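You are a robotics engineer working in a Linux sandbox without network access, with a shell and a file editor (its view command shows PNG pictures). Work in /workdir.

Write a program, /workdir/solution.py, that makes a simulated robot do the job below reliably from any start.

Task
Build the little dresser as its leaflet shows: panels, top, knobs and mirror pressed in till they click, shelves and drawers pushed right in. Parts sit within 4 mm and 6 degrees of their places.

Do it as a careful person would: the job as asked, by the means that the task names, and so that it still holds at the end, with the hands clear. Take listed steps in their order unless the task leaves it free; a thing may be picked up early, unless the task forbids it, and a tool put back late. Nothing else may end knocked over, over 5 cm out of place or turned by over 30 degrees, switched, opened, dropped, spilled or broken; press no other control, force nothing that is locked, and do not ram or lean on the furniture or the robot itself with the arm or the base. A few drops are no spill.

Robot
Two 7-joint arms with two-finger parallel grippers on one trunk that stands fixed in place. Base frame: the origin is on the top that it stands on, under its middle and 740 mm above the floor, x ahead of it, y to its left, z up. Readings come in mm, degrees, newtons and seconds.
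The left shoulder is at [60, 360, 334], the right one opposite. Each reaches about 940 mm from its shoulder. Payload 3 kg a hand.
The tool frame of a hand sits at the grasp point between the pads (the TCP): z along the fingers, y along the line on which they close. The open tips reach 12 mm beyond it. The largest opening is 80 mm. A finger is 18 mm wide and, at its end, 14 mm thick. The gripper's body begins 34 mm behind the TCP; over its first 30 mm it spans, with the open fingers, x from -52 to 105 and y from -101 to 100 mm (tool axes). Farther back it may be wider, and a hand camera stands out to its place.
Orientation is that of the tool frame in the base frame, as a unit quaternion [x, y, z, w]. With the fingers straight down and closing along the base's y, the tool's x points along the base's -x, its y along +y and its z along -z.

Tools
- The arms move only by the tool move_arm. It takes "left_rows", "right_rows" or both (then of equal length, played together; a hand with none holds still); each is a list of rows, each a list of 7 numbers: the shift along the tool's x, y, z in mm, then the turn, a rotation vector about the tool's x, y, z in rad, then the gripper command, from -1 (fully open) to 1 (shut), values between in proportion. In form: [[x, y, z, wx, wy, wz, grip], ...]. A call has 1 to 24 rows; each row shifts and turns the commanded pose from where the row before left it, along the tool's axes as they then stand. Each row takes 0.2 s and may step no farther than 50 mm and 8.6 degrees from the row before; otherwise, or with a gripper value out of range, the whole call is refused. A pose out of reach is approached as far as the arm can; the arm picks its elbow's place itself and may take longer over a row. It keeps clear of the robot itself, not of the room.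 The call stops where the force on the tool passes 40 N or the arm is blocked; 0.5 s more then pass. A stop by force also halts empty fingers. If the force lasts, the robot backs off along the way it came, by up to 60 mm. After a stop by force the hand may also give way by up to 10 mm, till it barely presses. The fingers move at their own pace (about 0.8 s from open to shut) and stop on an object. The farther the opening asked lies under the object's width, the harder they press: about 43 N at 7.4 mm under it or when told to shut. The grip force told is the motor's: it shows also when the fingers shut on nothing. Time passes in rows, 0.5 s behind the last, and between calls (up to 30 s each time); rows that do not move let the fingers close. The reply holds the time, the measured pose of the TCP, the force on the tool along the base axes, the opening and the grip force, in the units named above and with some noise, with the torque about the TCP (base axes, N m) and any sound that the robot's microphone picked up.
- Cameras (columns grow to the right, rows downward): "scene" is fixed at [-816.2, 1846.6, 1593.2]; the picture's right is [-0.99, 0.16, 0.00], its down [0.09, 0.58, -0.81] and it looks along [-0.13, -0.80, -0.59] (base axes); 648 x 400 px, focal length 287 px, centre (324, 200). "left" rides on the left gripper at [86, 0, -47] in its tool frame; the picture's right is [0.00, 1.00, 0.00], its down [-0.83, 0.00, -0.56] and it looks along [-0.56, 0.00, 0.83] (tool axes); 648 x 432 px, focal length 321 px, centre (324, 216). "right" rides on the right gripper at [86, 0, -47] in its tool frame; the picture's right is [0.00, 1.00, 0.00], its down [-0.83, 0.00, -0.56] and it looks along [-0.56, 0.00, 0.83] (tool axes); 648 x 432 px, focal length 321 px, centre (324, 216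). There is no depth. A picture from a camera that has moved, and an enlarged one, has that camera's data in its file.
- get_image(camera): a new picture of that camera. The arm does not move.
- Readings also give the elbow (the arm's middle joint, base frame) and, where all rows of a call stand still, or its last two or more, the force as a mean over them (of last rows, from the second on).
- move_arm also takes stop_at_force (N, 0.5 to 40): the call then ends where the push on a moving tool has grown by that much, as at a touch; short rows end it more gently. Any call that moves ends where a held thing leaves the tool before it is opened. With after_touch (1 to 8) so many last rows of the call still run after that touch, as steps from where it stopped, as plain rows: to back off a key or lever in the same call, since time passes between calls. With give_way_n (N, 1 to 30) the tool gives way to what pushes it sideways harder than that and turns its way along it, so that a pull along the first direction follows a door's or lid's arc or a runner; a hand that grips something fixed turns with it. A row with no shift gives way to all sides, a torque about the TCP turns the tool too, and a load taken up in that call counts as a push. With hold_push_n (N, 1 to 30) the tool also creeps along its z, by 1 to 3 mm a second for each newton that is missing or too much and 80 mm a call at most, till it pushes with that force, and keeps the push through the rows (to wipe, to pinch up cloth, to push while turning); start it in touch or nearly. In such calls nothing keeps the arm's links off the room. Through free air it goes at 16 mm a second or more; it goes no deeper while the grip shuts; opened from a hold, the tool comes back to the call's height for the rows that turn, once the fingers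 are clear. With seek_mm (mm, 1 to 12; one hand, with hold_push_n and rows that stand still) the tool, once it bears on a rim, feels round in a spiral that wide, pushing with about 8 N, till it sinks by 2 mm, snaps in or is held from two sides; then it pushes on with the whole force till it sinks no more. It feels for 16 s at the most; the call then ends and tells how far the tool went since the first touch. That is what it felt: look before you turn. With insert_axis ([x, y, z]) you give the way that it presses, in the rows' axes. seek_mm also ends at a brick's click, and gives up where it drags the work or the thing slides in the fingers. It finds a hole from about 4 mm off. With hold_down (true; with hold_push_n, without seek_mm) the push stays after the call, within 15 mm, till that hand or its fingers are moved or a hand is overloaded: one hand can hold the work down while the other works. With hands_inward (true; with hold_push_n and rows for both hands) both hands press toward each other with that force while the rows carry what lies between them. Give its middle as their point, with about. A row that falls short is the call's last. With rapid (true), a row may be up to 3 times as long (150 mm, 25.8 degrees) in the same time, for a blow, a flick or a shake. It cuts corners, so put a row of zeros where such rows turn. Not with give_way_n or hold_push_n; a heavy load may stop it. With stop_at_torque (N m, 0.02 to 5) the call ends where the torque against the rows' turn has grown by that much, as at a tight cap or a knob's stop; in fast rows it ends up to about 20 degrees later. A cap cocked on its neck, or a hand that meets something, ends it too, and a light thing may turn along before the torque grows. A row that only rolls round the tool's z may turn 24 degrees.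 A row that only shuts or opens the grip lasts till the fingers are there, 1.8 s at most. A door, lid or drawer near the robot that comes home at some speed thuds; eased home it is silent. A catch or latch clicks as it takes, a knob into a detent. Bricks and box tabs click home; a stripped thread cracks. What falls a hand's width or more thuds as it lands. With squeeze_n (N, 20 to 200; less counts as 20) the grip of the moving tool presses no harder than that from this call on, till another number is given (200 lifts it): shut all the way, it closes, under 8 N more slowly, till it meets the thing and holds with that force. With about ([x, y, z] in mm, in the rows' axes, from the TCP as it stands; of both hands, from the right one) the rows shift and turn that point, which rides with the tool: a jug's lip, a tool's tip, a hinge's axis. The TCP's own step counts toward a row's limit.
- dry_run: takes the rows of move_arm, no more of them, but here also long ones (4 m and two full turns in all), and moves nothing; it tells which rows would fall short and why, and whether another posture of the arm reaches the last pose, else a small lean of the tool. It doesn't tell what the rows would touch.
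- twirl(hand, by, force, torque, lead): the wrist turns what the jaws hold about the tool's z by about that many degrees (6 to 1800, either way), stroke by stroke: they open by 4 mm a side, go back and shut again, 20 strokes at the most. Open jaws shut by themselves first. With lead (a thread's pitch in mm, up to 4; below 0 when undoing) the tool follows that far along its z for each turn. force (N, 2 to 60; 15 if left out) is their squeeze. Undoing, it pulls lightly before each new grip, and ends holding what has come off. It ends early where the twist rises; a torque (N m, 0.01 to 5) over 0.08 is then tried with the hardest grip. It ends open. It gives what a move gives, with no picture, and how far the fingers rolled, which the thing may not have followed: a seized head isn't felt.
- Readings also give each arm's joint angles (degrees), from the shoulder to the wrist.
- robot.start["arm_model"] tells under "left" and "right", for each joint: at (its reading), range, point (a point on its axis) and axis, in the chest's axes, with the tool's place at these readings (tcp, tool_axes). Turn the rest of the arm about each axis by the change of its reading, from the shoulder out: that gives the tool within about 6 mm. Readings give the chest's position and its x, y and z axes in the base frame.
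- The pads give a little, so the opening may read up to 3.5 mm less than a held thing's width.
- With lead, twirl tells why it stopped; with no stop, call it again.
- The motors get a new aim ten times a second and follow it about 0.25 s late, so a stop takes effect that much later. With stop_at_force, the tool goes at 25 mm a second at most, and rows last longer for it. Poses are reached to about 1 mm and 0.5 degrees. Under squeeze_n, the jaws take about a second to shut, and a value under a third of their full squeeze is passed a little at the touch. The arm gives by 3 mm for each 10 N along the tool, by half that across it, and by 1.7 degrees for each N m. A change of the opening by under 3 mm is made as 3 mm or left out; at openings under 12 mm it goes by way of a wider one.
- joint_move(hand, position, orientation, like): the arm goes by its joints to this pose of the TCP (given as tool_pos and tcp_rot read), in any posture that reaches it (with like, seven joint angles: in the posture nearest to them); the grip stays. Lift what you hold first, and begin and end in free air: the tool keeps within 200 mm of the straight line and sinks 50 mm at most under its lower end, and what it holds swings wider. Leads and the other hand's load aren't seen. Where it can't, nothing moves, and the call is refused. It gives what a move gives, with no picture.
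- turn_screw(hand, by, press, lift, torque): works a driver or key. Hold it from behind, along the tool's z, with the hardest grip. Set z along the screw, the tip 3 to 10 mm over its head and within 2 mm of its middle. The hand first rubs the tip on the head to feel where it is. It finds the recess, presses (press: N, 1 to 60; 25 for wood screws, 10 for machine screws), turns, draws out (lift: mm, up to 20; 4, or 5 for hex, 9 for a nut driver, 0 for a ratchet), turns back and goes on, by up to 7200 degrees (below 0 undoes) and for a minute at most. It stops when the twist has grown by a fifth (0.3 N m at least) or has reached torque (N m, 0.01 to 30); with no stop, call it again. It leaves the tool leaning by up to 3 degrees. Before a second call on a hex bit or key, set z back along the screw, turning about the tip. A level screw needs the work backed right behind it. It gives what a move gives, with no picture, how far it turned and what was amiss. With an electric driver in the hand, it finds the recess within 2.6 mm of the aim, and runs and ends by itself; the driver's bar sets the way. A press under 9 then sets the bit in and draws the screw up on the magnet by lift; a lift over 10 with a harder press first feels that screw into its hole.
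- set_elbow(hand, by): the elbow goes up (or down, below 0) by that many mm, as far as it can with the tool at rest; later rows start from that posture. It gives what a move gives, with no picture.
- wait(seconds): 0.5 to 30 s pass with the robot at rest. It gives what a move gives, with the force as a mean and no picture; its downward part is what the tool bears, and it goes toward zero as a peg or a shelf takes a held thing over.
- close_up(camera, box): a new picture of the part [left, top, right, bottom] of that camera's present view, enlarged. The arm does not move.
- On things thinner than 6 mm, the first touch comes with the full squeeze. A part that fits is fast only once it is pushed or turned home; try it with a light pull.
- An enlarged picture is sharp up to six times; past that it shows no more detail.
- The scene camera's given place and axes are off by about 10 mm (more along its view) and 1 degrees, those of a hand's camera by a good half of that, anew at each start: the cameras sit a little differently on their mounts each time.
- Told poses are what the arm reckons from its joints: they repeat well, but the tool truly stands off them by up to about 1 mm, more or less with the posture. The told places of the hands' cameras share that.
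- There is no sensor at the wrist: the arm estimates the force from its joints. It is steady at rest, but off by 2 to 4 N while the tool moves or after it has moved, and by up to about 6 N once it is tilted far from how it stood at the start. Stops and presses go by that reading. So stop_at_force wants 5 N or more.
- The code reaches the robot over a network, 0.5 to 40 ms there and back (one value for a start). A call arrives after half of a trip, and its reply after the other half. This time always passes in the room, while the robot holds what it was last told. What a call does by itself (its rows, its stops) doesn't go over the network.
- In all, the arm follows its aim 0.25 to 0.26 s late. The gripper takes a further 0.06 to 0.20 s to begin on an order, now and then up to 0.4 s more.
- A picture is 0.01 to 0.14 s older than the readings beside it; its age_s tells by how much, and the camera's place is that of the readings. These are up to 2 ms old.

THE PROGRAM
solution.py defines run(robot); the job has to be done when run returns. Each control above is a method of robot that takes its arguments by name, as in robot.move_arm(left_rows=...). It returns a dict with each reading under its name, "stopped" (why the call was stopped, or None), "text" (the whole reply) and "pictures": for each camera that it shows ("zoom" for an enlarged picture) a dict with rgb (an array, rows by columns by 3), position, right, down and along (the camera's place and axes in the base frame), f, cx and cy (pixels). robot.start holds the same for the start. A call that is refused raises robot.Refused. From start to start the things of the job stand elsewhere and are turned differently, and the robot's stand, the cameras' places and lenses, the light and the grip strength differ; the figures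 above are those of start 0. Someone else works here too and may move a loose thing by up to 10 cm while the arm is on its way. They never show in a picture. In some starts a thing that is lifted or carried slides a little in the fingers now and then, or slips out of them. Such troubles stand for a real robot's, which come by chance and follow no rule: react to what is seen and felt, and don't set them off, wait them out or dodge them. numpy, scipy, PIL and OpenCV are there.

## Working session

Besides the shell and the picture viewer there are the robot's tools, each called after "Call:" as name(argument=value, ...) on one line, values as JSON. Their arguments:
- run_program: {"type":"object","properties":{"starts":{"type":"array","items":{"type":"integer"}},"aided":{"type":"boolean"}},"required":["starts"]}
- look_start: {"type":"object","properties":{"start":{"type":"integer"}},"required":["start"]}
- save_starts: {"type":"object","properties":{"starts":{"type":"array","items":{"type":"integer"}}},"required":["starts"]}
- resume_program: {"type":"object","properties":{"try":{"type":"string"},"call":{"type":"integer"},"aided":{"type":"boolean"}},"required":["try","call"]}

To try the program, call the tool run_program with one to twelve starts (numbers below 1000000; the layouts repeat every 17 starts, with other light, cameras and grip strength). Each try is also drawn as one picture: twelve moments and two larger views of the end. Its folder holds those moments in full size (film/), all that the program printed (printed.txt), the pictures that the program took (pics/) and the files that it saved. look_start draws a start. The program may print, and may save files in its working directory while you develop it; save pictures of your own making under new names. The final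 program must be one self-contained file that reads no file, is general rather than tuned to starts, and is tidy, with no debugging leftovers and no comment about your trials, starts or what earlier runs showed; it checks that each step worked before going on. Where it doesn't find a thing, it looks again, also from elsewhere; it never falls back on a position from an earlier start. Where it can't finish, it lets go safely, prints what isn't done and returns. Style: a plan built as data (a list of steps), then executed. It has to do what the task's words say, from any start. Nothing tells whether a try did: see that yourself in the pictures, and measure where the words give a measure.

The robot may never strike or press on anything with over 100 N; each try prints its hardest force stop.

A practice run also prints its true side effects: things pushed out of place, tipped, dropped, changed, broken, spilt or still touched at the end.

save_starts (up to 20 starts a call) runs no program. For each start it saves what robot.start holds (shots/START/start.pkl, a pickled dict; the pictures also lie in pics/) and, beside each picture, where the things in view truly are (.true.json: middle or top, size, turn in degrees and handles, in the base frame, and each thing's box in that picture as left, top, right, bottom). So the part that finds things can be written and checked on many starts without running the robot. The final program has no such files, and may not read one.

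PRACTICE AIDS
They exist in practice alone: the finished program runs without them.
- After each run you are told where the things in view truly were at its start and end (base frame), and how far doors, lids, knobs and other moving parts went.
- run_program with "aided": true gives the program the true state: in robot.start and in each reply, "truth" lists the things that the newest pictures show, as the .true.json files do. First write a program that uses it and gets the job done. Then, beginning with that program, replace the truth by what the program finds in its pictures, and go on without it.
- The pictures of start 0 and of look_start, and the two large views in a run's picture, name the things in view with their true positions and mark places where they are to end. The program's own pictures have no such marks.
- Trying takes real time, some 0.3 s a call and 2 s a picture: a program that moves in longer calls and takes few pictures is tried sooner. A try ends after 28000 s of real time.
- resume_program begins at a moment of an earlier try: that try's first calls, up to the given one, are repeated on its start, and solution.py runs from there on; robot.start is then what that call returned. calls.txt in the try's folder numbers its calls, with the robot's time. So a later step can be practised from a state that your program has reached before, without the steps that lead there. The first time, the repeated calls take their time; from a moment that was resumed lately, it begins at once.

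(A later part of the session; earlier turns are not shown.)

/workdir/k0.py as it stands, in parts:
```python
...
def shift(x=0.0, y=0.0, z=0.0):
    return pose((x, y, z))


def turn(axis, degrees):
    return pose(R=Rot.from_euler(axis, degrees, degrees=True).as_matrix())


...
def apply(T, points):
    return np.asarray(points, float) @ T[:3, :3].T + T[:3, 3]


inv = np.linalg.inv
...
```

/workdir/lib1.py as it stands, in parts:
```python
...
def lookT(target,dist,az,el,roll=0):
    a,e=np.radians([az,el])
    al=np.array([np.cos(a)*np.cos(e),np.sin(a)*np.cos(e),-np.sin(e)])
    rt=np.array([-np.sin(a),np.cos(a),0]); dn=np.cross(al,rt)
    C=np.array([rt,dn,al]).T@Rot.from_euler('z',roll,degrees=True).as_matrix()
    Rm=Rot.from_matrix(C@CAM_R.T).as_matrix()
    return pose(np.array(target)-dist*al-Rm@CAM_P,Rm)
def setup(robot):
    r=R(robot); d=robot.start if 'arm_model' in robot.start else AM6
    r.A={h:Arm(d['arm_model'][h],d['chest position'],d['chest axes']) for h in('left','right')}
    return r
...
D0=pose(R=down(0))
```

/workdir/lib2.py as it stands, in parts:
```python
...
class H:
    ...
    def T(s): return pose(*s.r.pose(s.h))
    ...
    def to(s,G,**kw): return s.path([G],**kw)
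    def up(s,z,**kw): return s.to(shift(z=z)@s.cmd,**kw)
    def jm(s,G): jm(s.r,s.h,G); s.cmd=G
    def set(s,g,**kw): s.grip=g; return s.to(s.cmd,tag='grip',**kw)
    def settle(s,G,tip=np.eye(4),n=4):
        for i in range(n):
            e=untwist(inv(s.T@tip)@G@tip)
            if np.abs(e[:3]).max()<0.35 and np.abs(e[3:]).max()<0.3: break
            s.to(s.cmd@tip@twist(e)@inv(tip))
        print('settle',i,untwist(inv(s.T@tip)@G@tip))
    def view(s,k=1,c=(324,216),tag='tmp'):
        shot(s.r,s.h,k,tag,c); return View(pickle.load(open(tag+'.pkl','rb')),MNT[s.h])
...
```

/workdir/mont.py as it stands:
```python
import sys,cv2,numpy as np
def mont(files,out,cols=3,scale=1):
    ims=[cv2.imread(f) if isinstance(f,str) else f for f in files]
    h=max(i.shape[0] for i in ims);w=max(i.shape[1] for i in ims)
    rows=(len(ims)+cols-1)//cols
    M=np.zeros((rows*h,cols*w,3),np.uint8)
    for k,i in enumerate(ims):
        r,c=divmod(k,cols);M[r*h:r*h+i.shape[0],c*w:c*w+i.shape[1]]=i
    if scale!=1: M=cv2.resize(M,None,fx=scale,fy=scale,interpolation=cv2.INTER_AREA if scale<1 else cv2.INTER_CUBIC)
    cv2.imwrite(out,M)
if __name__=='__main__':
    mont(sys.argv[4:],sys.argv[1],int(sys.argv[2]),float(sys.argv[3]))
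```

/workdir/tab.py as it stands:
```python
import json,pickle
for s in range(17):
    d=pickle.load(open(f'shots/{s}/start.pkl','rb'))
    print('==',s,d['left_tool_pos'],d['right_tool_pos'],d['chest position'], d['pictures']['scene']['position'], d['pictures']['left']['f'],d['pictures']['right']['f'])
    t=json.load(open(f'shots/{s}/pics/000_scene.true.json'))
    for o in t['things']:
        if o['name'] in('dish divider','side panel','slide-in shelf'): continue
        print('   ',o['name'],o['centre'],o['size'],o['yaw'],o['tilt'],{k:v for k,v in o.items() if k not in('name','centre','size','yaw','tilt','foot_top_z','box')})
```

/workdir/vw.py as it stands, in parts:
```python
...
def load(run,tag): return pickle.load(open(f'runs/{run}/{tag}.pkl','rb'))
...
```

```bash
cd /workdir; ls runs; tail -42 runs/011_start6/calls.txt | cut -c1-170; tail -20 runs/011_start6/printed.txt | cut -c1-250; python3 tab.py | sed -n 1,200p | cut -c1-260 | head -70
```

```text
002_start1
003_start6
004_start6
005_start6
006_start6
007_start6
008_start6
009_start6
010_start6
011_start6
87 121.4 s move_arm
88 122.1 s move_arm
89 122.8 s move_arm
90 123.5 s move_arm
91 124.2 s move_arm
92 124.9 s move_arm
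93 125.6 s move_arm
94 126.3 s move_arm
95 127.4 s move_arm
96 128.7 s move_arm
97 130.4 s joint_move
98 131.7 s move_arm
99 132.4 s move_arm
100 133.5 s move_arm
101 135.1 s move_arm
102 137.2 s move_arm
103 139.1 s move_arm
104 139.1 s get_image
105 139.8 s move_arm
106 140.5 s move_arm
107 141.2 s move_arm
108 141.9 s move_arm
109 143.8 s move_arm
110 144.6 s move_arm
111 145.2 s move_arm
112 146.0 s move_arm
113 146.7 s move_arm
114 147.4 s move_arm
115 148.3 s move_arm
116 149.6 s move_arm
117 152.2 s joint_move
118 153.2 s move_arm
119 155.2 s move_arm
120 155.9 s move_arm
121 156.6 s move_arm
122 157.3 s move_arm
123 158.0 s move_arm
124 158.7 s move_arm
125 160.0 s move_arm
126 161.9 s move_arm
127 161.9 s get_image
128 164.2 s move_arm
press 125.6 [262.7, 90.4, 133.8] [0.269, 0.963, -0.002, 0.002] F [-3.8, 2.6, 13.1] M [-0.25, 0.12, 0.17] w 4.5 41.2 ['heard: snap']
grip 127.4 [262.5, 90.4, 134.2] [0.27, 0.963, -0.001, 0.001] F [0.3, 1.2, 0.8] M [-0.14, -0.11, 0.3] w 23.4 0.0 []
grip 133.5 [495.6, 416.3, 135.3] [0.009, 1.0, -0.001, 0.0] F [-0.9, 0.5, 1.5] M [0.04, -0.11, 0.28] w 4.5 40.9 []
plinth [ 0.05 -2.09 -0.72  0.    0.   -0.62] 0.5011601985266473
settle 3 [ 0.29 -0.34  0.32 -0.14 -0.08  0.22]
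 143.8 [323.1, 192.1, 135.6] [0.274, 0.962, -0.001, -0.001] F [-1.0, 0.3, 1.9] M [-0.09, -0.06, 0.37] w 4.5 41.6 ['stopped in row 7 (left hand): the force on the tool changed by as much as was asked; the commanded pose now li']
   rel [-0.1  -0.28 -2.32  0.14  0.08 -0.22]
press 144.6 [323.2, 192.0, 135.5] [0.274, 0.962, -0.001, -0.002] F [-2.0, 0.9, 4.3] M [-0.12, -0.08, 0.33] w 4.5 41.3 []
press 145.2 [323.5, 191.7, 135.4] [0.274, 0.962, -0.001, -0.003] F [-2.5, 1.2, 9.5] M [0.0, 0.04, 0.34] w 4.5 40.9 []
press 146.0 [324.1, 192.1, 135.2] [0.274, 0.962, -0.002, -0.003] F [-3.0, 0.7, 11.7] M [-0.11, 0.11, 0.29] w 4.5 41.0 []
press 146.7 [323.3, 191.5, 134.3] [0.274, 0.962, -0.001, -0.001] F [-5.5, -0.5, 14.9] M [-0.06, 0.1, 0.24] w 4.5 40.6 ['heard: snap']
grip 148.3 [323.2, 191.4, 134.2] [0.274, 0.962, -0.001, 0.0] F [-0.8, -0.2, 0.3] M [-0.04, 0.09, 0.21] w 23.4 0.1 []
grip 153.2 [254.9, 434.3, 327.5] [0.537, 0.844, 0.002, 0.0] F [-0.7, -1.0, -0.4] M [0.15, -0.12, 0.09] w 63.3 0.1 []
settle 3 [ -0.19  -0.93 242.1    0.19  -0.12   0.07]
grip 160.0 [255.2, 434.5, 279.5] [0.537, 0.844, 0.002, 0.0] F [-0.6, 0.7, -0.3] M [-0.07, -0.09, 0.12] w 0.0 28.6 []
lifted 161.9 [252.2, 430.8, 579.6] [0.537, 0.844, 0.001, 0.002] F [-0.7, 1.0, -1.5] M [-0.22, 0.02, 0.33] w 0.0 28.5 []
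[[  0.91  -0.42  -0.   293.2 ]
 [  0.42   0.91  -0.   374.31]
 [  0.     0.     1.   805.77]
 [  0.     0.     0.     1.  ]]
== 0 [457.7, 322.7, 306.6] [678.8, -143.2, 273.0] [0.0, 0.0, 334.0] [-816.2 1846.6 1593.2] 320.9 320.9
    dresser plinth [429.0, 23.0, 9.0] [136.0, 108.0, 18.0] 161.0 0 {}
    little drawer [414.0, -116.0, 19.0] [122.0, 37.0, 89.0] -180.0 90 {}
    little drawer [226.0, -234.0, 19.0] [122.0, 37.0, 89.0] -146.0 90 {}
    back panel [530.0, 404.0, 80.0] [123.0, 5.0, 139.0] 1.0 0 {}
    dresser top [257.0, 296.0, 14.0] [136.0, 108.0, 28.0] 28.0 0 {}
    round mirror [533.0, 199.0, 57.0] [80.0, 6.0, 99.0] 1.0 0 {}
    dresser leaflet [646.0, -58.0, 133.0] [420.0, 193.0, 265.0] -90.0 0 {}
    panel block [532.0, 302.0, 10.0] [236.0, 132.0, 19.0] -89.0 0 {}
    knob block [425.0, -219.0, 9.0] [40.0, 144.0, 17.0] -72.0 0 {}
== 1 [557.9, 368.4, 327.3] [611.2, -173.2, 296.1] [0.1, -0.0, 334.0] [-564.3 2104.9 1026.9] 320.9 320.9
    dresser plinth [408.0, 26.0, 9.0] [136.0, 108.0, 18.0] -28.0 0 {}
    little drawer [420.0, -149.0, 19.0] [122.0, 37.0, 89.0] 171.0 90 {}
    little drawer [216.0, -212.0, 19.0] [122.0, 37.0, 89.0] 163.0 90 {}
    back panel [559.0, 395.0, 80.0] [123.0, 5.0, 139.0] -13.0 0 {}
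    dresser top [362.0, 309.0, 14.0] [136.0, 108.0, 28.0] 87.0 0 {}
    drawer knob [523.0, -260.0, 8.0] [16.0, 16.0, 22.0] 110.0 90 {}
    round mirror [511.0, 196.0, 57.0] [80.0, 6.0, 99.0] -13.0 0 {}
    dresser leaflet [644.0, -65.0, 133.0] [420.0, 193.0, 265.0] -90.0 0 {}
    panel block [535.0, 296.0, 10.0] [236.0, 132.0, 19.0] -103.0 0 {}
    white corner tray [469.0, -440.0, 15.0] [203.0, 148.0, 30.0] -90.0 0 {}
== 2 [540.7, 351.4, 270.3] [633.7, -81.1, 311.3] [0.1, -0.1, 333.9] [-704.6 2373.8 1322.6] 320.9 320.9
    dresser plinth [301.0, 79.0, 9.0] [136.0, 108.0, 18.0] 1.0 0 {}
    little drawer [430.0, -75.0, 19.0] [122.0, 37.0, 89.0] 177.0 90 {}
    little drawer [237.0, -247.0, 19.0] [122.0, 37.0, 89.0] 170.0 90 {}
    back panel [471.0, 404.0, 80.0] [123.0, 5.0, 139.0] 19.0 0 {}
    dresser top [302.0, 274.0, 14.0] [136.0, 108.0, 28.0] 79.0 0 {}
    round mirror [539.0, 211.0, 57.0] [80.0, 6.0, 99.0] 19.0 0 {}
    dresser leaflet [620.0, -88.0, 133.0] [420.0, 193.0, 265.0] -91.0 0 {}
    panel block [505.0, 308.0, 10.0] [236.0, 132.0, 19.0] -71.0 0 {}
    knob block [422.0, -205.0, 9.0] [40.0, 144.0, 17.0] -83.0 0 {}
== 3 [426.0, 348.6, 342.3] [567.3, -84.4, 241.6] [-0.1, 0.1, 334.0] [-88.4  -0.  881.1] 320.9 320.9
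    dresser plinth [233.0, 89.0, 9.0] [136.0, 108.0, 18.0] -98.0 0 {}
    little drawer [200.0, -77.0, 19.0] [122.0, 37.0, 89.0] -175.0 90 {}
    little drawer [442.0, -46.0, 19.0] [122.0, 37.0, 89.0] 166.0 90 {}
    little drawer [210.0, -226.0, 19.0] [122.0, 37.0, 89.0] -152.0 90 {}
    back panel [455.0, 355.0, 80.0] [123.0, 5.0, 139.0] -4.0 0 {}
    dresser top [278.0, 278.0, 14.0] [136.0, 108.0, 28.0] -78.0 0 {}
    round mirror [440.0, 150.0, 57.0] [80.0, 6.0, 99.0] -4.0 0 {}
    dresser leaflet [641.0, -52.0, 133.0] [420.0, 193.0, 265.0] -89.0 0 {}
    knob block [430.0, -230.0, 9.0] [40.0, 144.0, 17.0] -90.0 0 {}
    panel block [447.0, 252.0, 10.0] [236.0, 132.0, 19.0] -94.0 0 {}
== 4 [470.9, 513.4, 334.7] [477.8, 84.4, 246.8] [-0.0, 0.1, 334.0] [-576.  2439.8 1093.7] 320.9 320.9
    dresser plinth [341.0, 462.0, 9.0] [136.0, 108.0, 18.0] 151.0 0 {}
    little drawer [236.0, 303.0, 19.0] [122.0, 37.0, 89.0] 180.0 90 {}
    little drawer [444.0, 301.0, 19.0] [122.0, 37.0, 89.0] 179.0 90 {}
    little drawer [284.0, 149.0, 19.0] [122.0, 37.0, 89.0] -179.0 90 {}
    back panel [514.0, 793.0, 80.0] [123.0, 5.0, 139.0] -8.0 0 {}
    dresser top [182.0, 661.0, 14.0] [136.0, 108.0, 28.0] -104.0 0 {}
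    drawer knob [451.0, 125.0, 8.0] [16.0, 16.0, 22.0] -118.0 90 {}
    drawer knob [512.0, 86.0, 8.0] [16.0, 16.0, 22.0] 35.0 90 {}
    round mirror [486.0, 590.0, 57.0] [80.0, 6.0, 99.0] -8.0 0 {}
    knob block [434.0, 176.0, 9.0] [40.0, 144.0, 17.0] -90.0 0 {}
    white corner tray [469.0, -40.0, 15.0] [203.0, 148.0, 30.0] -90.0 0 {}
    dresser leaflet [627.0, 328.0, 133.0] [420.0, 193.0, 265.0] -88.0 0 {}
== 5 [417.3, 468.9, 349.3] [557.7, 50.3, 348.7] [-0.0, -0.0, 334.1] [-844.2 2153.6 1082.5] 320.9 320.9
    dresser plinth [319.0, 146.0, 9.0] [136.0, 108.0, 18.0] -29.0 0 {}
    little drawer [423.0, 1.0, 19.0] [122.0, 37.0, 89.0] -176.0 90 {}
    little drawer [256.0, -136.0, 19.0] [122.0, 37.0, 89.0] -179.0 90 {}
    back panel [401.0, 503.0, 80.0] [123.0, 5.0, 139.0] 29.0 0 {}
    dresser top [233.0, 455.0, 14.0] [136.0, 108.0, 28.0] 167.0 0 {}
    drawer knob [480.0, -130.0, 20.0] [16.0, 16.0, 22.0] -90.0 0 {}
    round mirror [499.0, 323.0, 57.0] [80.0, 6.0, 99.0] 29.0 0 {}
    dresser leaflet [622.0, 15.0, 133.0] [420.0, 193.0, 265.0] -88.0 0 {}
    panel block [450.0, 413.0, 10.0] [236.0, 132.0, 19.0] -61.0 0 {}
    knob block [430.0, -130.0, 9.0] [40.0, 144.0, 17.0] -90.0 0 {}
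== 6 [408.1, 522.5, 310.5] [582.0, 77.7, 282.8] [-0.0, -0.2, 334.0] [-88.1  13.2 882.5] 320.9 320.9
    dresser plinth [295.0, 139.0, 9.0] [136.0, 108.0, 18.0] -120.0 0 {}
    little drawer [250.0, -19.0, 19.0] [122.0, 37.0, 89.0] 177.0 90 {}
    little drawer [425.0, -14.0, 19.0] [122.0, 37.0, 89.0] -180.0 90 {}
```

```bash
cd /workdir; cat > e1.py <<'EOF'
def run(robot):
    r=setup(robot); L=H(r,'left',0.4); Rr=H(r,'right')
    PL=shift(292.95,141.2)@turn('z',-121.9)
    TP=shift(265.1,413)@turn('z',25)
    g=shift(0,24,24)@turn('y',25)@turn('z',0)@D0
    L.jm(TP@g@shift(z=-250)); L.set(-0.2); L.to(TP@g@shift(z=-30),tag='pre'); L.settle(TP@g@shift(z=-10)); L.to(L.cmd@shift(z=10),stop_at_force=8); L.view(1,tag='T0'); L.set(1); L.up(250,tag='lifted'); L.view(1,tag='T1')
    print(L.T@inv(g))
    G=PL@shift(0,0,140)@g
    L.jm(shift(z=150)@G); L.to(shift(z=40)@G); L.view(1,tag='T2')
    Rr.jm(lookT(apply(PL,[0,0,130]),260,60,25)); Rr.view(2,tag='T3')
EOF
cat lib0.py k0.py am6.py lib1.py lib2.py e1.py > solution.py; cat vw.py; sed -n 1,12p runs/011_start6/printed.txt | cut -c1-200
```

```text
import pickle,sys,cv2
from mont import mont
def load(run,tag): return pickle.load(open(f'runs/{run}/{tag}.pkl','rb'))
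if __name__=='__main__':
    import glob
    run=glob.glob('runs/'+sys.argv[1]+'*')[0][5:]
    mont([load(run,t)['rgb'][...,::-1] for t in sys.argv[4:]],'pics/m1.png',int(sys.argv[2]),float(sys.argv[3]))
press 120.0 [263.1, 90.3, 141.1] [0.269, 0.963, -0.002, 0.001] F [-0.7, 0.8, 1.7] M [-0.2, -0.09, 0.31] w 4.5 40.8 []
press 120.7 [263.3, 90.8, 140.7] [0.268, 0.963, -0.003, 0.003] F [0.3, 0.5, 3.4] M [-0.41, 0.02, 0.24] w 4.5 41.7 []
press 121.4 [262.7, 91.2, 137.7] [0.27, 0.963, -0.001, 0.001] F [-1.5, -0.5, -0.6] M [-0.22, 0.08, 0.33] w 4.5 41.2 []
press 122.1 [262.8, 91.0, 136.6] [0.269, 0.963, -0.001, 0.0] F [-1.1, 0.4, 0.0] M [-0.18, -0.1, 0.31] w 4.5 41.6 []
press 122.8 [262.8, 91.0, 135.1] [0.269, 0.963, -0.001, 0.001] F [-1.5, -0.6, 0.8] M [-0.3, -0.03, 0.08] w 4.5 41.1 []
press 123.5 [262.9, 90.7, 134.8] [0.269, 0.963, -0.001, 0.001] F [-1.8, 1.5, 3.8] M [-0.18, 0.05, 0.18] w 4.5 41.0 []
press 124.2 [262.9, 90.5, 134.7] [0.269, 0.963, -0.001, 0.0] F [-3.2, 2.7, 9.6] M [-0.17, 0.06, 0.18] w 4.5 40.6 []
press 124.9 [263.1, 90.4, 134.7] [0.268, 0.963, -0.001, 0.0] F [-4.0, 4.2, 13.0] M [-0.14, 0.05, 0.2] w 4.5 41.3 []
press 125.6 [262.7, 90.4, 133.8] [0.269, 0.963, -0.002, 0.002] F [-3.8, 2.6, 13.1] M [-0.25, 0.12, 0.17] w 4.5 41.2 ['heard: snap']
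grip 127.4 [262.5, 90.4, 134.2] [0.27, 0.963, -0.001, 0.001] F [0.3, 1.2, 0.8] M [-0.14, -0.11, 0.3] w 23.4 0.0 []
grip 133.5 [495.6, 416.3, 135.3] [0.009, 1.0, -0.001, 0.0] F [-0.9, 0.5, 1.5] M [0.04, -0.11, 0.28] w 4.5 40.9 []
plinth [ 0.05 -2.09 -0.72  0.    0.   -0.62] 0.5011601985266473
```

Call:
resume_program(try="011_start6", call=116)

```text
start 6: the program ran to its end; ended at 167 s after 17 calls; force stops 2, the hardest at 55 N; side effects: dr top is still touched; picture: runs/012_start6/film.png
truly, at the start (base frame, mm): dresser plinth middle [295.0, 139.0, 9.0], turned -120.0 degrees; slide-in shelf middle [495.0, 375.0, 49.0], turned -1.0 degrees; slide-in shelf middle [494.0, 334.0, 49.0], turned -1.0 degrees; little drawer middle [250.0, -19.0, 19.0], turned 177.0 degrees; little drawer middle [425.0, -14.0, 19.0], turned -180.0 degrees; little drawer middle [256.0, -163.0, 19.0], turned 174.0 degrees; back panel middle [497.0, 498.0, 80.0], turned -1.0 degrees; side panel middle [497.0, 457.0, 80.0], turned -91.0 degrees; side panel middle [496.0, 416.0, 80.0], turned -91.0 degrees; dresser top middle [265.0, 412.0, 14.0], turned 26.0 degrees; round mirror middle [494.0, 293.0, 57.0], turned -1.0 degrees; dresser leaflet middle [626.0, 31.0, 133.0], turned -90.0 degrees; dish divider middle [265.0, 595.0, 35.0], turned -180.0 degrees; dish divider middle [265.0, 635.0, 35.0], turned -180.0 degrees; panel block middle [495.0, 396.0, 10.0], turned -91.0 degrees; dish divider middle [265.0, 675.0, 35.0], turned -180.0 degrees
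truly, at the end (base frame, mm): dresser plinth middle [295.0, 140.0, 9.0], turned -121.0 degrees; slide-in shelf middle [495.0, 375.0, 49.0], turned -1.0 degrees; slide-in shelf middle [494.0, 334.0, 49.0], turned -1.0 degrees; little drawer middle [250.0, -19.0, 19.0], turned 177.0 degrees; little drawer middle [425.0, -14.0, 19.0], turned -180.0 degrees; little drawer middle [256.0, -163.0, 19.0], turned 174.0 degrees; back panel middle [333.0, 117.0, 79.0], turned 59.0 degrees; side panel middle [262.0, 91.0, 79.0], turned -121.0 degrees; side panel middle [323.0, 192.0, 79.0], turned -122.0 degrees; dresser top middle [296.0, 147.0, 183.0], turned -121.0 degrees; drawer knob middle [380.0, -108.0, 20.0], turned -126.0 degrees; drawer knob middle [421.0, -137.0, 20.0], turned -126.0 degrees; drawer knob middle [462.0, -166.0, 20.0], turned -126.0 degrees; round mirror middle [494.0, 293.0, 57.0], turned -1.0 degrees; dresser leaflet middle [626.0, 31.0, 133.0], turned -90.0 degrees; knob block middle [421.0, -137.0, 9.0], turned -126.0 degrees
grip 152.7 [350.5, 479.3, 250.4] [-0.21, 0.953, -0.048, -0.212] F [-0.8, 1.0, -0.6] M [0.06, -0.03, 0.35] w 47.6 0.0 []
pre 154.2 [266.7, 440.1, 51.0] [-0.211, 0.953, -0.049, -0.213] F [-1.1, 1.5, -0.1] M [-0.08, -0.06, 0.38] w 47.6 0.0 []
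 155.1 [259.6, 436.9, 36.7] [-0.211, 0.953, -0.044, -0.211] F [0.2, 1.3, 0.3] M [0.04, -0.11, 0.35] w 47.6 0.2 ['stops so far: 1, the hardest at 40 N', 'stopped in row 1 (left hand): the force on the tool passed its limit at 40 N (the readings are from after the ']
settle 3 [-0.31 -0.19  2.98  0.48  0.05  0.42]
 158.1 [259.9, 437.1, 36.0] [-0.216, 0.952, -0.035, -0.212] F [0.4, 1.5, 2.9] M [0.09, 0.0, 0.25] w 47.6 0.1 ['stops so far: 2, the hardest at 55 N', 'stopped in row 1 (left hand): the force on the tool passed its limit at 55 N (the readings are from after the ']
grip 159.2 [260.4, 436.9, 36.0] [-0.217, 0.952, -0.038, -0.213] F [-0.2, 2.2, 3.4] M [-0.08, -0.28, 0.31] w 19.2 41.0 ['stops so far: 2, the hardest at 55 N']
lifted 160.9 [258.8, 438.6, 285.0] [-0.217, 0.952, -0.038, -0.212] F [0.2, 1.6, -2.9] M [-0.11, 0.09, 0.09] w 19.2 41.2 ['stops so far: 2, the hardest at 55 N']
[[  0.9   -0.43   0.01 268.96]
 [  0.43   0.9   -0.02 417.38]
 [  0.     0.02   1.   260.53]
 [  0.     0.     0.     1.  ]]
```

```bash
cd /workdir; python3 vw.py 012 2 1 T0 T1 T2 T3
```

```text
(no output)
```

View /workdir/pics/m1.png

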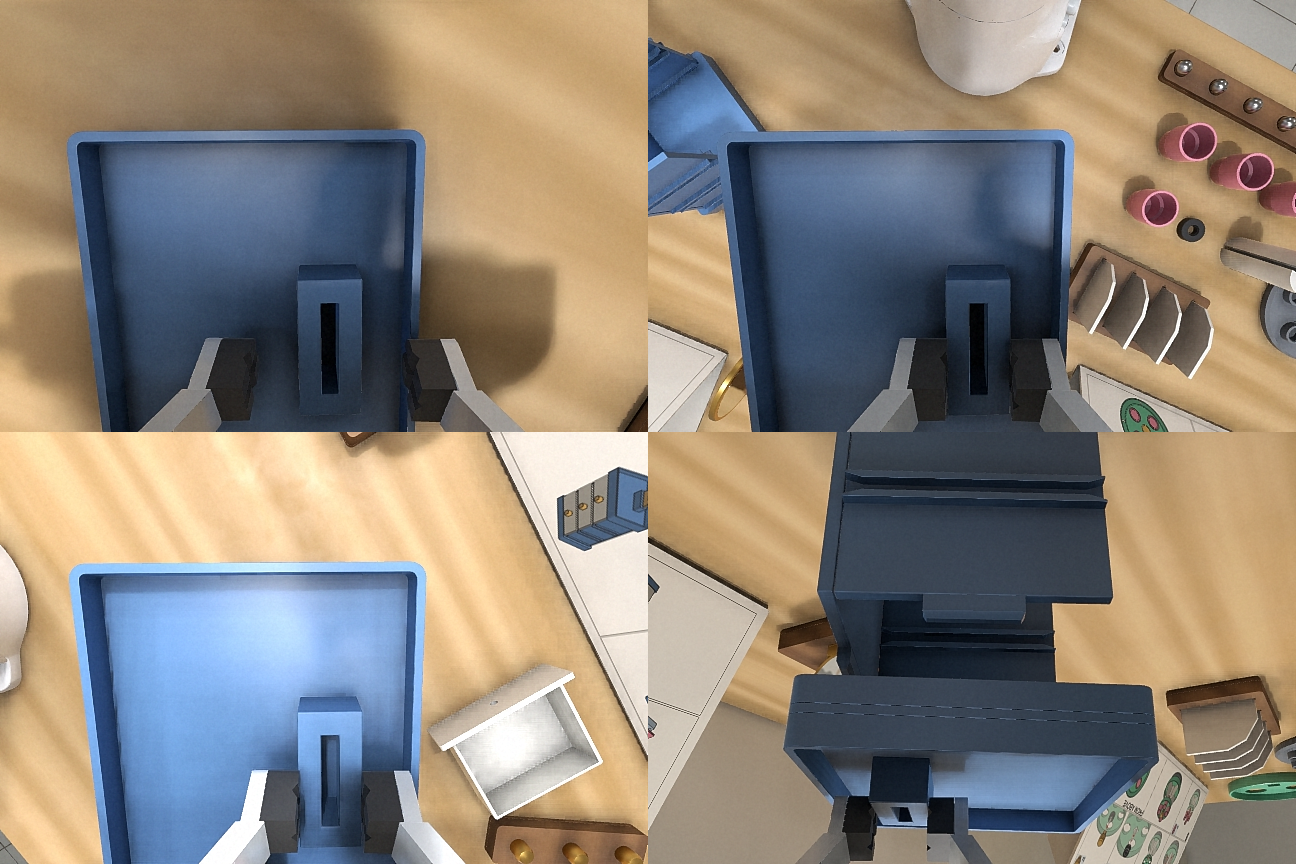

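```bash
cd /workdir
cat > t2.py <<'EOF'
import pickle,sys
exec(''.join(open(f'src/{n}.py').read() for n in('head','kit','kin','edge')))
import dbg
d=pickle.load(open('shots/3/start.pkl','rb'))
print(d.keys()); print(d['arm_model']['left'])
EOF
python3 t2.py; cat dbg.py; cat t1.py | head -40; cat shots/6/pics/*scene.true.json | head -c 900
```

```text
dict_keys(['stopped', 'text', 'clock', 'left_tool_pos', 'left_tcp_rot', 'left_ft_force', 'left_moment', 'left_grip_width', 'left_grip_force', 'left_joint angles', 'left_elbow', 'right_tool_pos', 'right_tcp_rot', 'right_ft_force', 'right_moment', 'right_grip_width', 'right_grip_force', 'right_joint angles', 'right_elbow', 'chest position', 'chest axes', 'head pan, tilt', 'pictures', 'arm_model'])
{'at': [1.28, -33.07, 0.46, 149.15, 0.29, 63.88, 1.55], 'range': [[-164.0, 164.0], [-99.0, 99.0], [-164.0, 164.0], [6.0, 174.0], [-164.0, 164.0], [-33.0, 179.0], [-209.0, 119.0]], 'point': [[60.0, 360.0, 0.0], [60.0, 360.0, 0.0], [-112.4, 363.9, 264.8], [-43.3, 361.6, 309.9], [337.7, 351.0, 215.2], [337.7, 351.0, 215.2], [425.8, 348.6, 108.2]], 'axis': [[0.0, 0.0, -1.0], [0.0224, 0.9998, 0.0], [0.5456, -0.0122, -0.838], [0.0291, 0.9996, 0.0044], [-0.8979, 0.0242, 0.4395], [0.0269, 0.9996, -0.0001], [-0.0008, 0.0001, 1.0]], 'slides': [False, False, False, False, False, False, False], 'tcp': [425.9, 348.6, 8.2], 'tool_axes': [[-1.0, -0.0001, -0.0008], [-0.0001, 1.0, -0.0001], [0.0008, -0.0001, -1.0]]}
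def draw(view,things,scale=1):
    im=cv2.resize(view.rgb[...,::-1].copy(),None,fx=scale,fy=scale,interpolation=cv2.INTER_CUBIC)
    for k,(shape,T) in enumerate(things):
        seen,px,n,J=outline(shape,T,view,[t for j,t in enumerate(things) if j!=k])
        for p in (px+0.5)*scale-0.5: cv2.circle(im,(int(round(p[0]*16)),int(round(p[1]*16))),14,(0,0,255),-1,cv2.LINE_AA,4)
    return im
def ortho(view,T,xr,yr,res=0.2):
    X,Y=np.meshgrid(np.arange(xr[0],xr[1],res),np.arange(yr[1],yr[0],-res))
    px=view.project(apply(T,np.stack([X,Y,0*X],-1))).astype(np.float32)
    return cv2.remap(view.rgb[...,::-1].copy(),px,None,cv2.INTER_CUBIC)
def scan(view,T,a,b,thr=0.3,wide=None):
    """edge positions along segment a->b (part frame), as coordinates"""
    a,b=np.array(a,float),np.array(b,float)
    n=int(np.linalg.norm(b-a)/0.05); P=np.linspace(a,b,n)
    offs=[np.zeros(3)] if wide is None else [s*np.array(wide) for s in np.linspace(-1,1,15)]
    t=np.mean([cv2.remap(view.tone,view.project(apply(T,P+o))[None].astype(np.float32),None,cv2.INTER_CUBIC)[0] for o in offs],0)
    px=np.linalg.norm(np.diff(view.project(apply(T,P)),axis=0),axis=1).mean(); k=max(1,int(1/px))
    g=np.r_[np.zeros(k),np.linalg.norm(t[2*k:]-t[:-2*k],axis=1),np.zeros(k)]
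    from scipy.signal import find_peaks
    pk=find_peaks(g,height=thr*0.1,prominence=thr*0.05)[0]; ax=np.abs(b-a).argmax()
    return [(round(float(P[i,ax]),2),round(float(g[i]),2)) for i in pk]
exec(''.join(open(f'/workdir/src/{n}.py').read() for n in('head','kit','kin','edge'))+open('/workdir/dbg.py').read())
import pickle
from vw import *
np.set_printoptions(precision=2,suppress=True,linewidth=200)
M=pickle.load(open('M6.pkl','rb'))
d=pickle.load(open('shots/6/start.pkl','rb'))
A={h:Arm(d['arm_model'][h],d['chest position'],d['chest axes']) for h in('left','right')}
def circles(v,balls,im,sc):
    for b in balls:
        p=apply(inv(v.T),b[:3])
        if p[2]>50: cv2.circle(im,tuple(int(x) for x in (v.project(b[:3])+.5)*sc),int(sc*v.f*b[3]/p[2]),(0,0,255),1,cv2.LINE_AA)
ims=[]
d3=pickle.load(open('shots/3/start.pkl','rb'))
v=View(d3['pictures']['scene']); im=cv2.resize(v.rgb[...,::-1].copy(),None,fx=1.5,fy=1.5)
for h in A:
    a=Arm(d3['arm_model'][h],d3['chest position'],d3['chest axes'])
    T,b=a.links(np.radians([d3[h+'_joint angles']])); circles(v,b[0],im,1.5); circles(v,a.column,im,1.5)
ims.append(im)
import json
for n,yaw in(('003',0),('007',-90)):
    p=json.load(open(f'runs/005_start6/pics/{n}_zoom.json')); p['rgb']=cv2.imread(f'runs/005_start6/pics/{n}_zoom.png')[...,::-1].copy()
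    v=View(p,M['left']); im=cv2.resize(v.rgb[...,::-1].copy(),None,fx=3,fy=3)
    T=shift(400,-200,400)@turn('z',yaw)@turn('y',180)
    circles(v,placed([T],np.vstack([HAND_BALLS,finger_balls(80)]))[0],im,3); ims.append(im[400:1296-200,500:1470])
p=json.load(open('runs/003_start6/pics/003_right.json')); p['rgb']=cv2.imread('runs/003_start6/pics/003_right.png')[...,::-1].copy()
v=View(p,M['right'])
S=Shape().solid((0,1),(0,1),(-9,-8)).frame(span(210),0,(0,297))
f=Fit(S,shift(531,31,1)@turn('z',-90)@turn('x',-28),[v],[4,4,3,2,0,1]); print(f.T,f.score,untwist(inv(shift(626,31)@turn('z',-90))@f.T))
ims.append(draw(v,[(S,f.T)],1.5))
mont(ims,'pics/m1.png',2)
{"time_s": 0.0, "things": [{"name": "dresser plinth", "centre": [295.0, 139.0, 9.0], "size": [136.0, 108.0, 18.0], "yaw": -120.0, "tilt": 0, "foot_top_z": [0.0, 18.0], "box": [285, 200, 330, 242]}, {"name": "slide-in shelf", "centre": [495.0, 375.0, 49.0], "size": [112.0, 88.0, 4.0], "yaw": -1.0, "tilt": 90, "foot_top_z": [5.0, 93.0], "box": [252, 146, 266, 179]}, {"name": "slide-in shelf", "centre": [494.0, 334.0, 49.0], "size": [112.0, 88.0, 4.0], "yaw": -1.0, "tilt": 90, "foot_top_z": [5.0, 93.0], "box": [263, 148, 275, 181]}, {"name": "little drawer", "centre": [250.0, -19.0, 19.0], "size": [122.0, 37.0, 89.0], "yaw": 177.0, "tilt": 90, "foot_top_z": [0.0, 37.0], "box": [332, 218, 363, 255]}, {"name": "little drawer", "centre": [425.0, -14.0, 19.0], "size": [122.0, 37.0, 89.0], "yaw": -180.0, "tilt": 90, "foot_top_z": [0.0, 37.0], "box": [339, 179, 365, 211]}, {"name": "little drawer
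```

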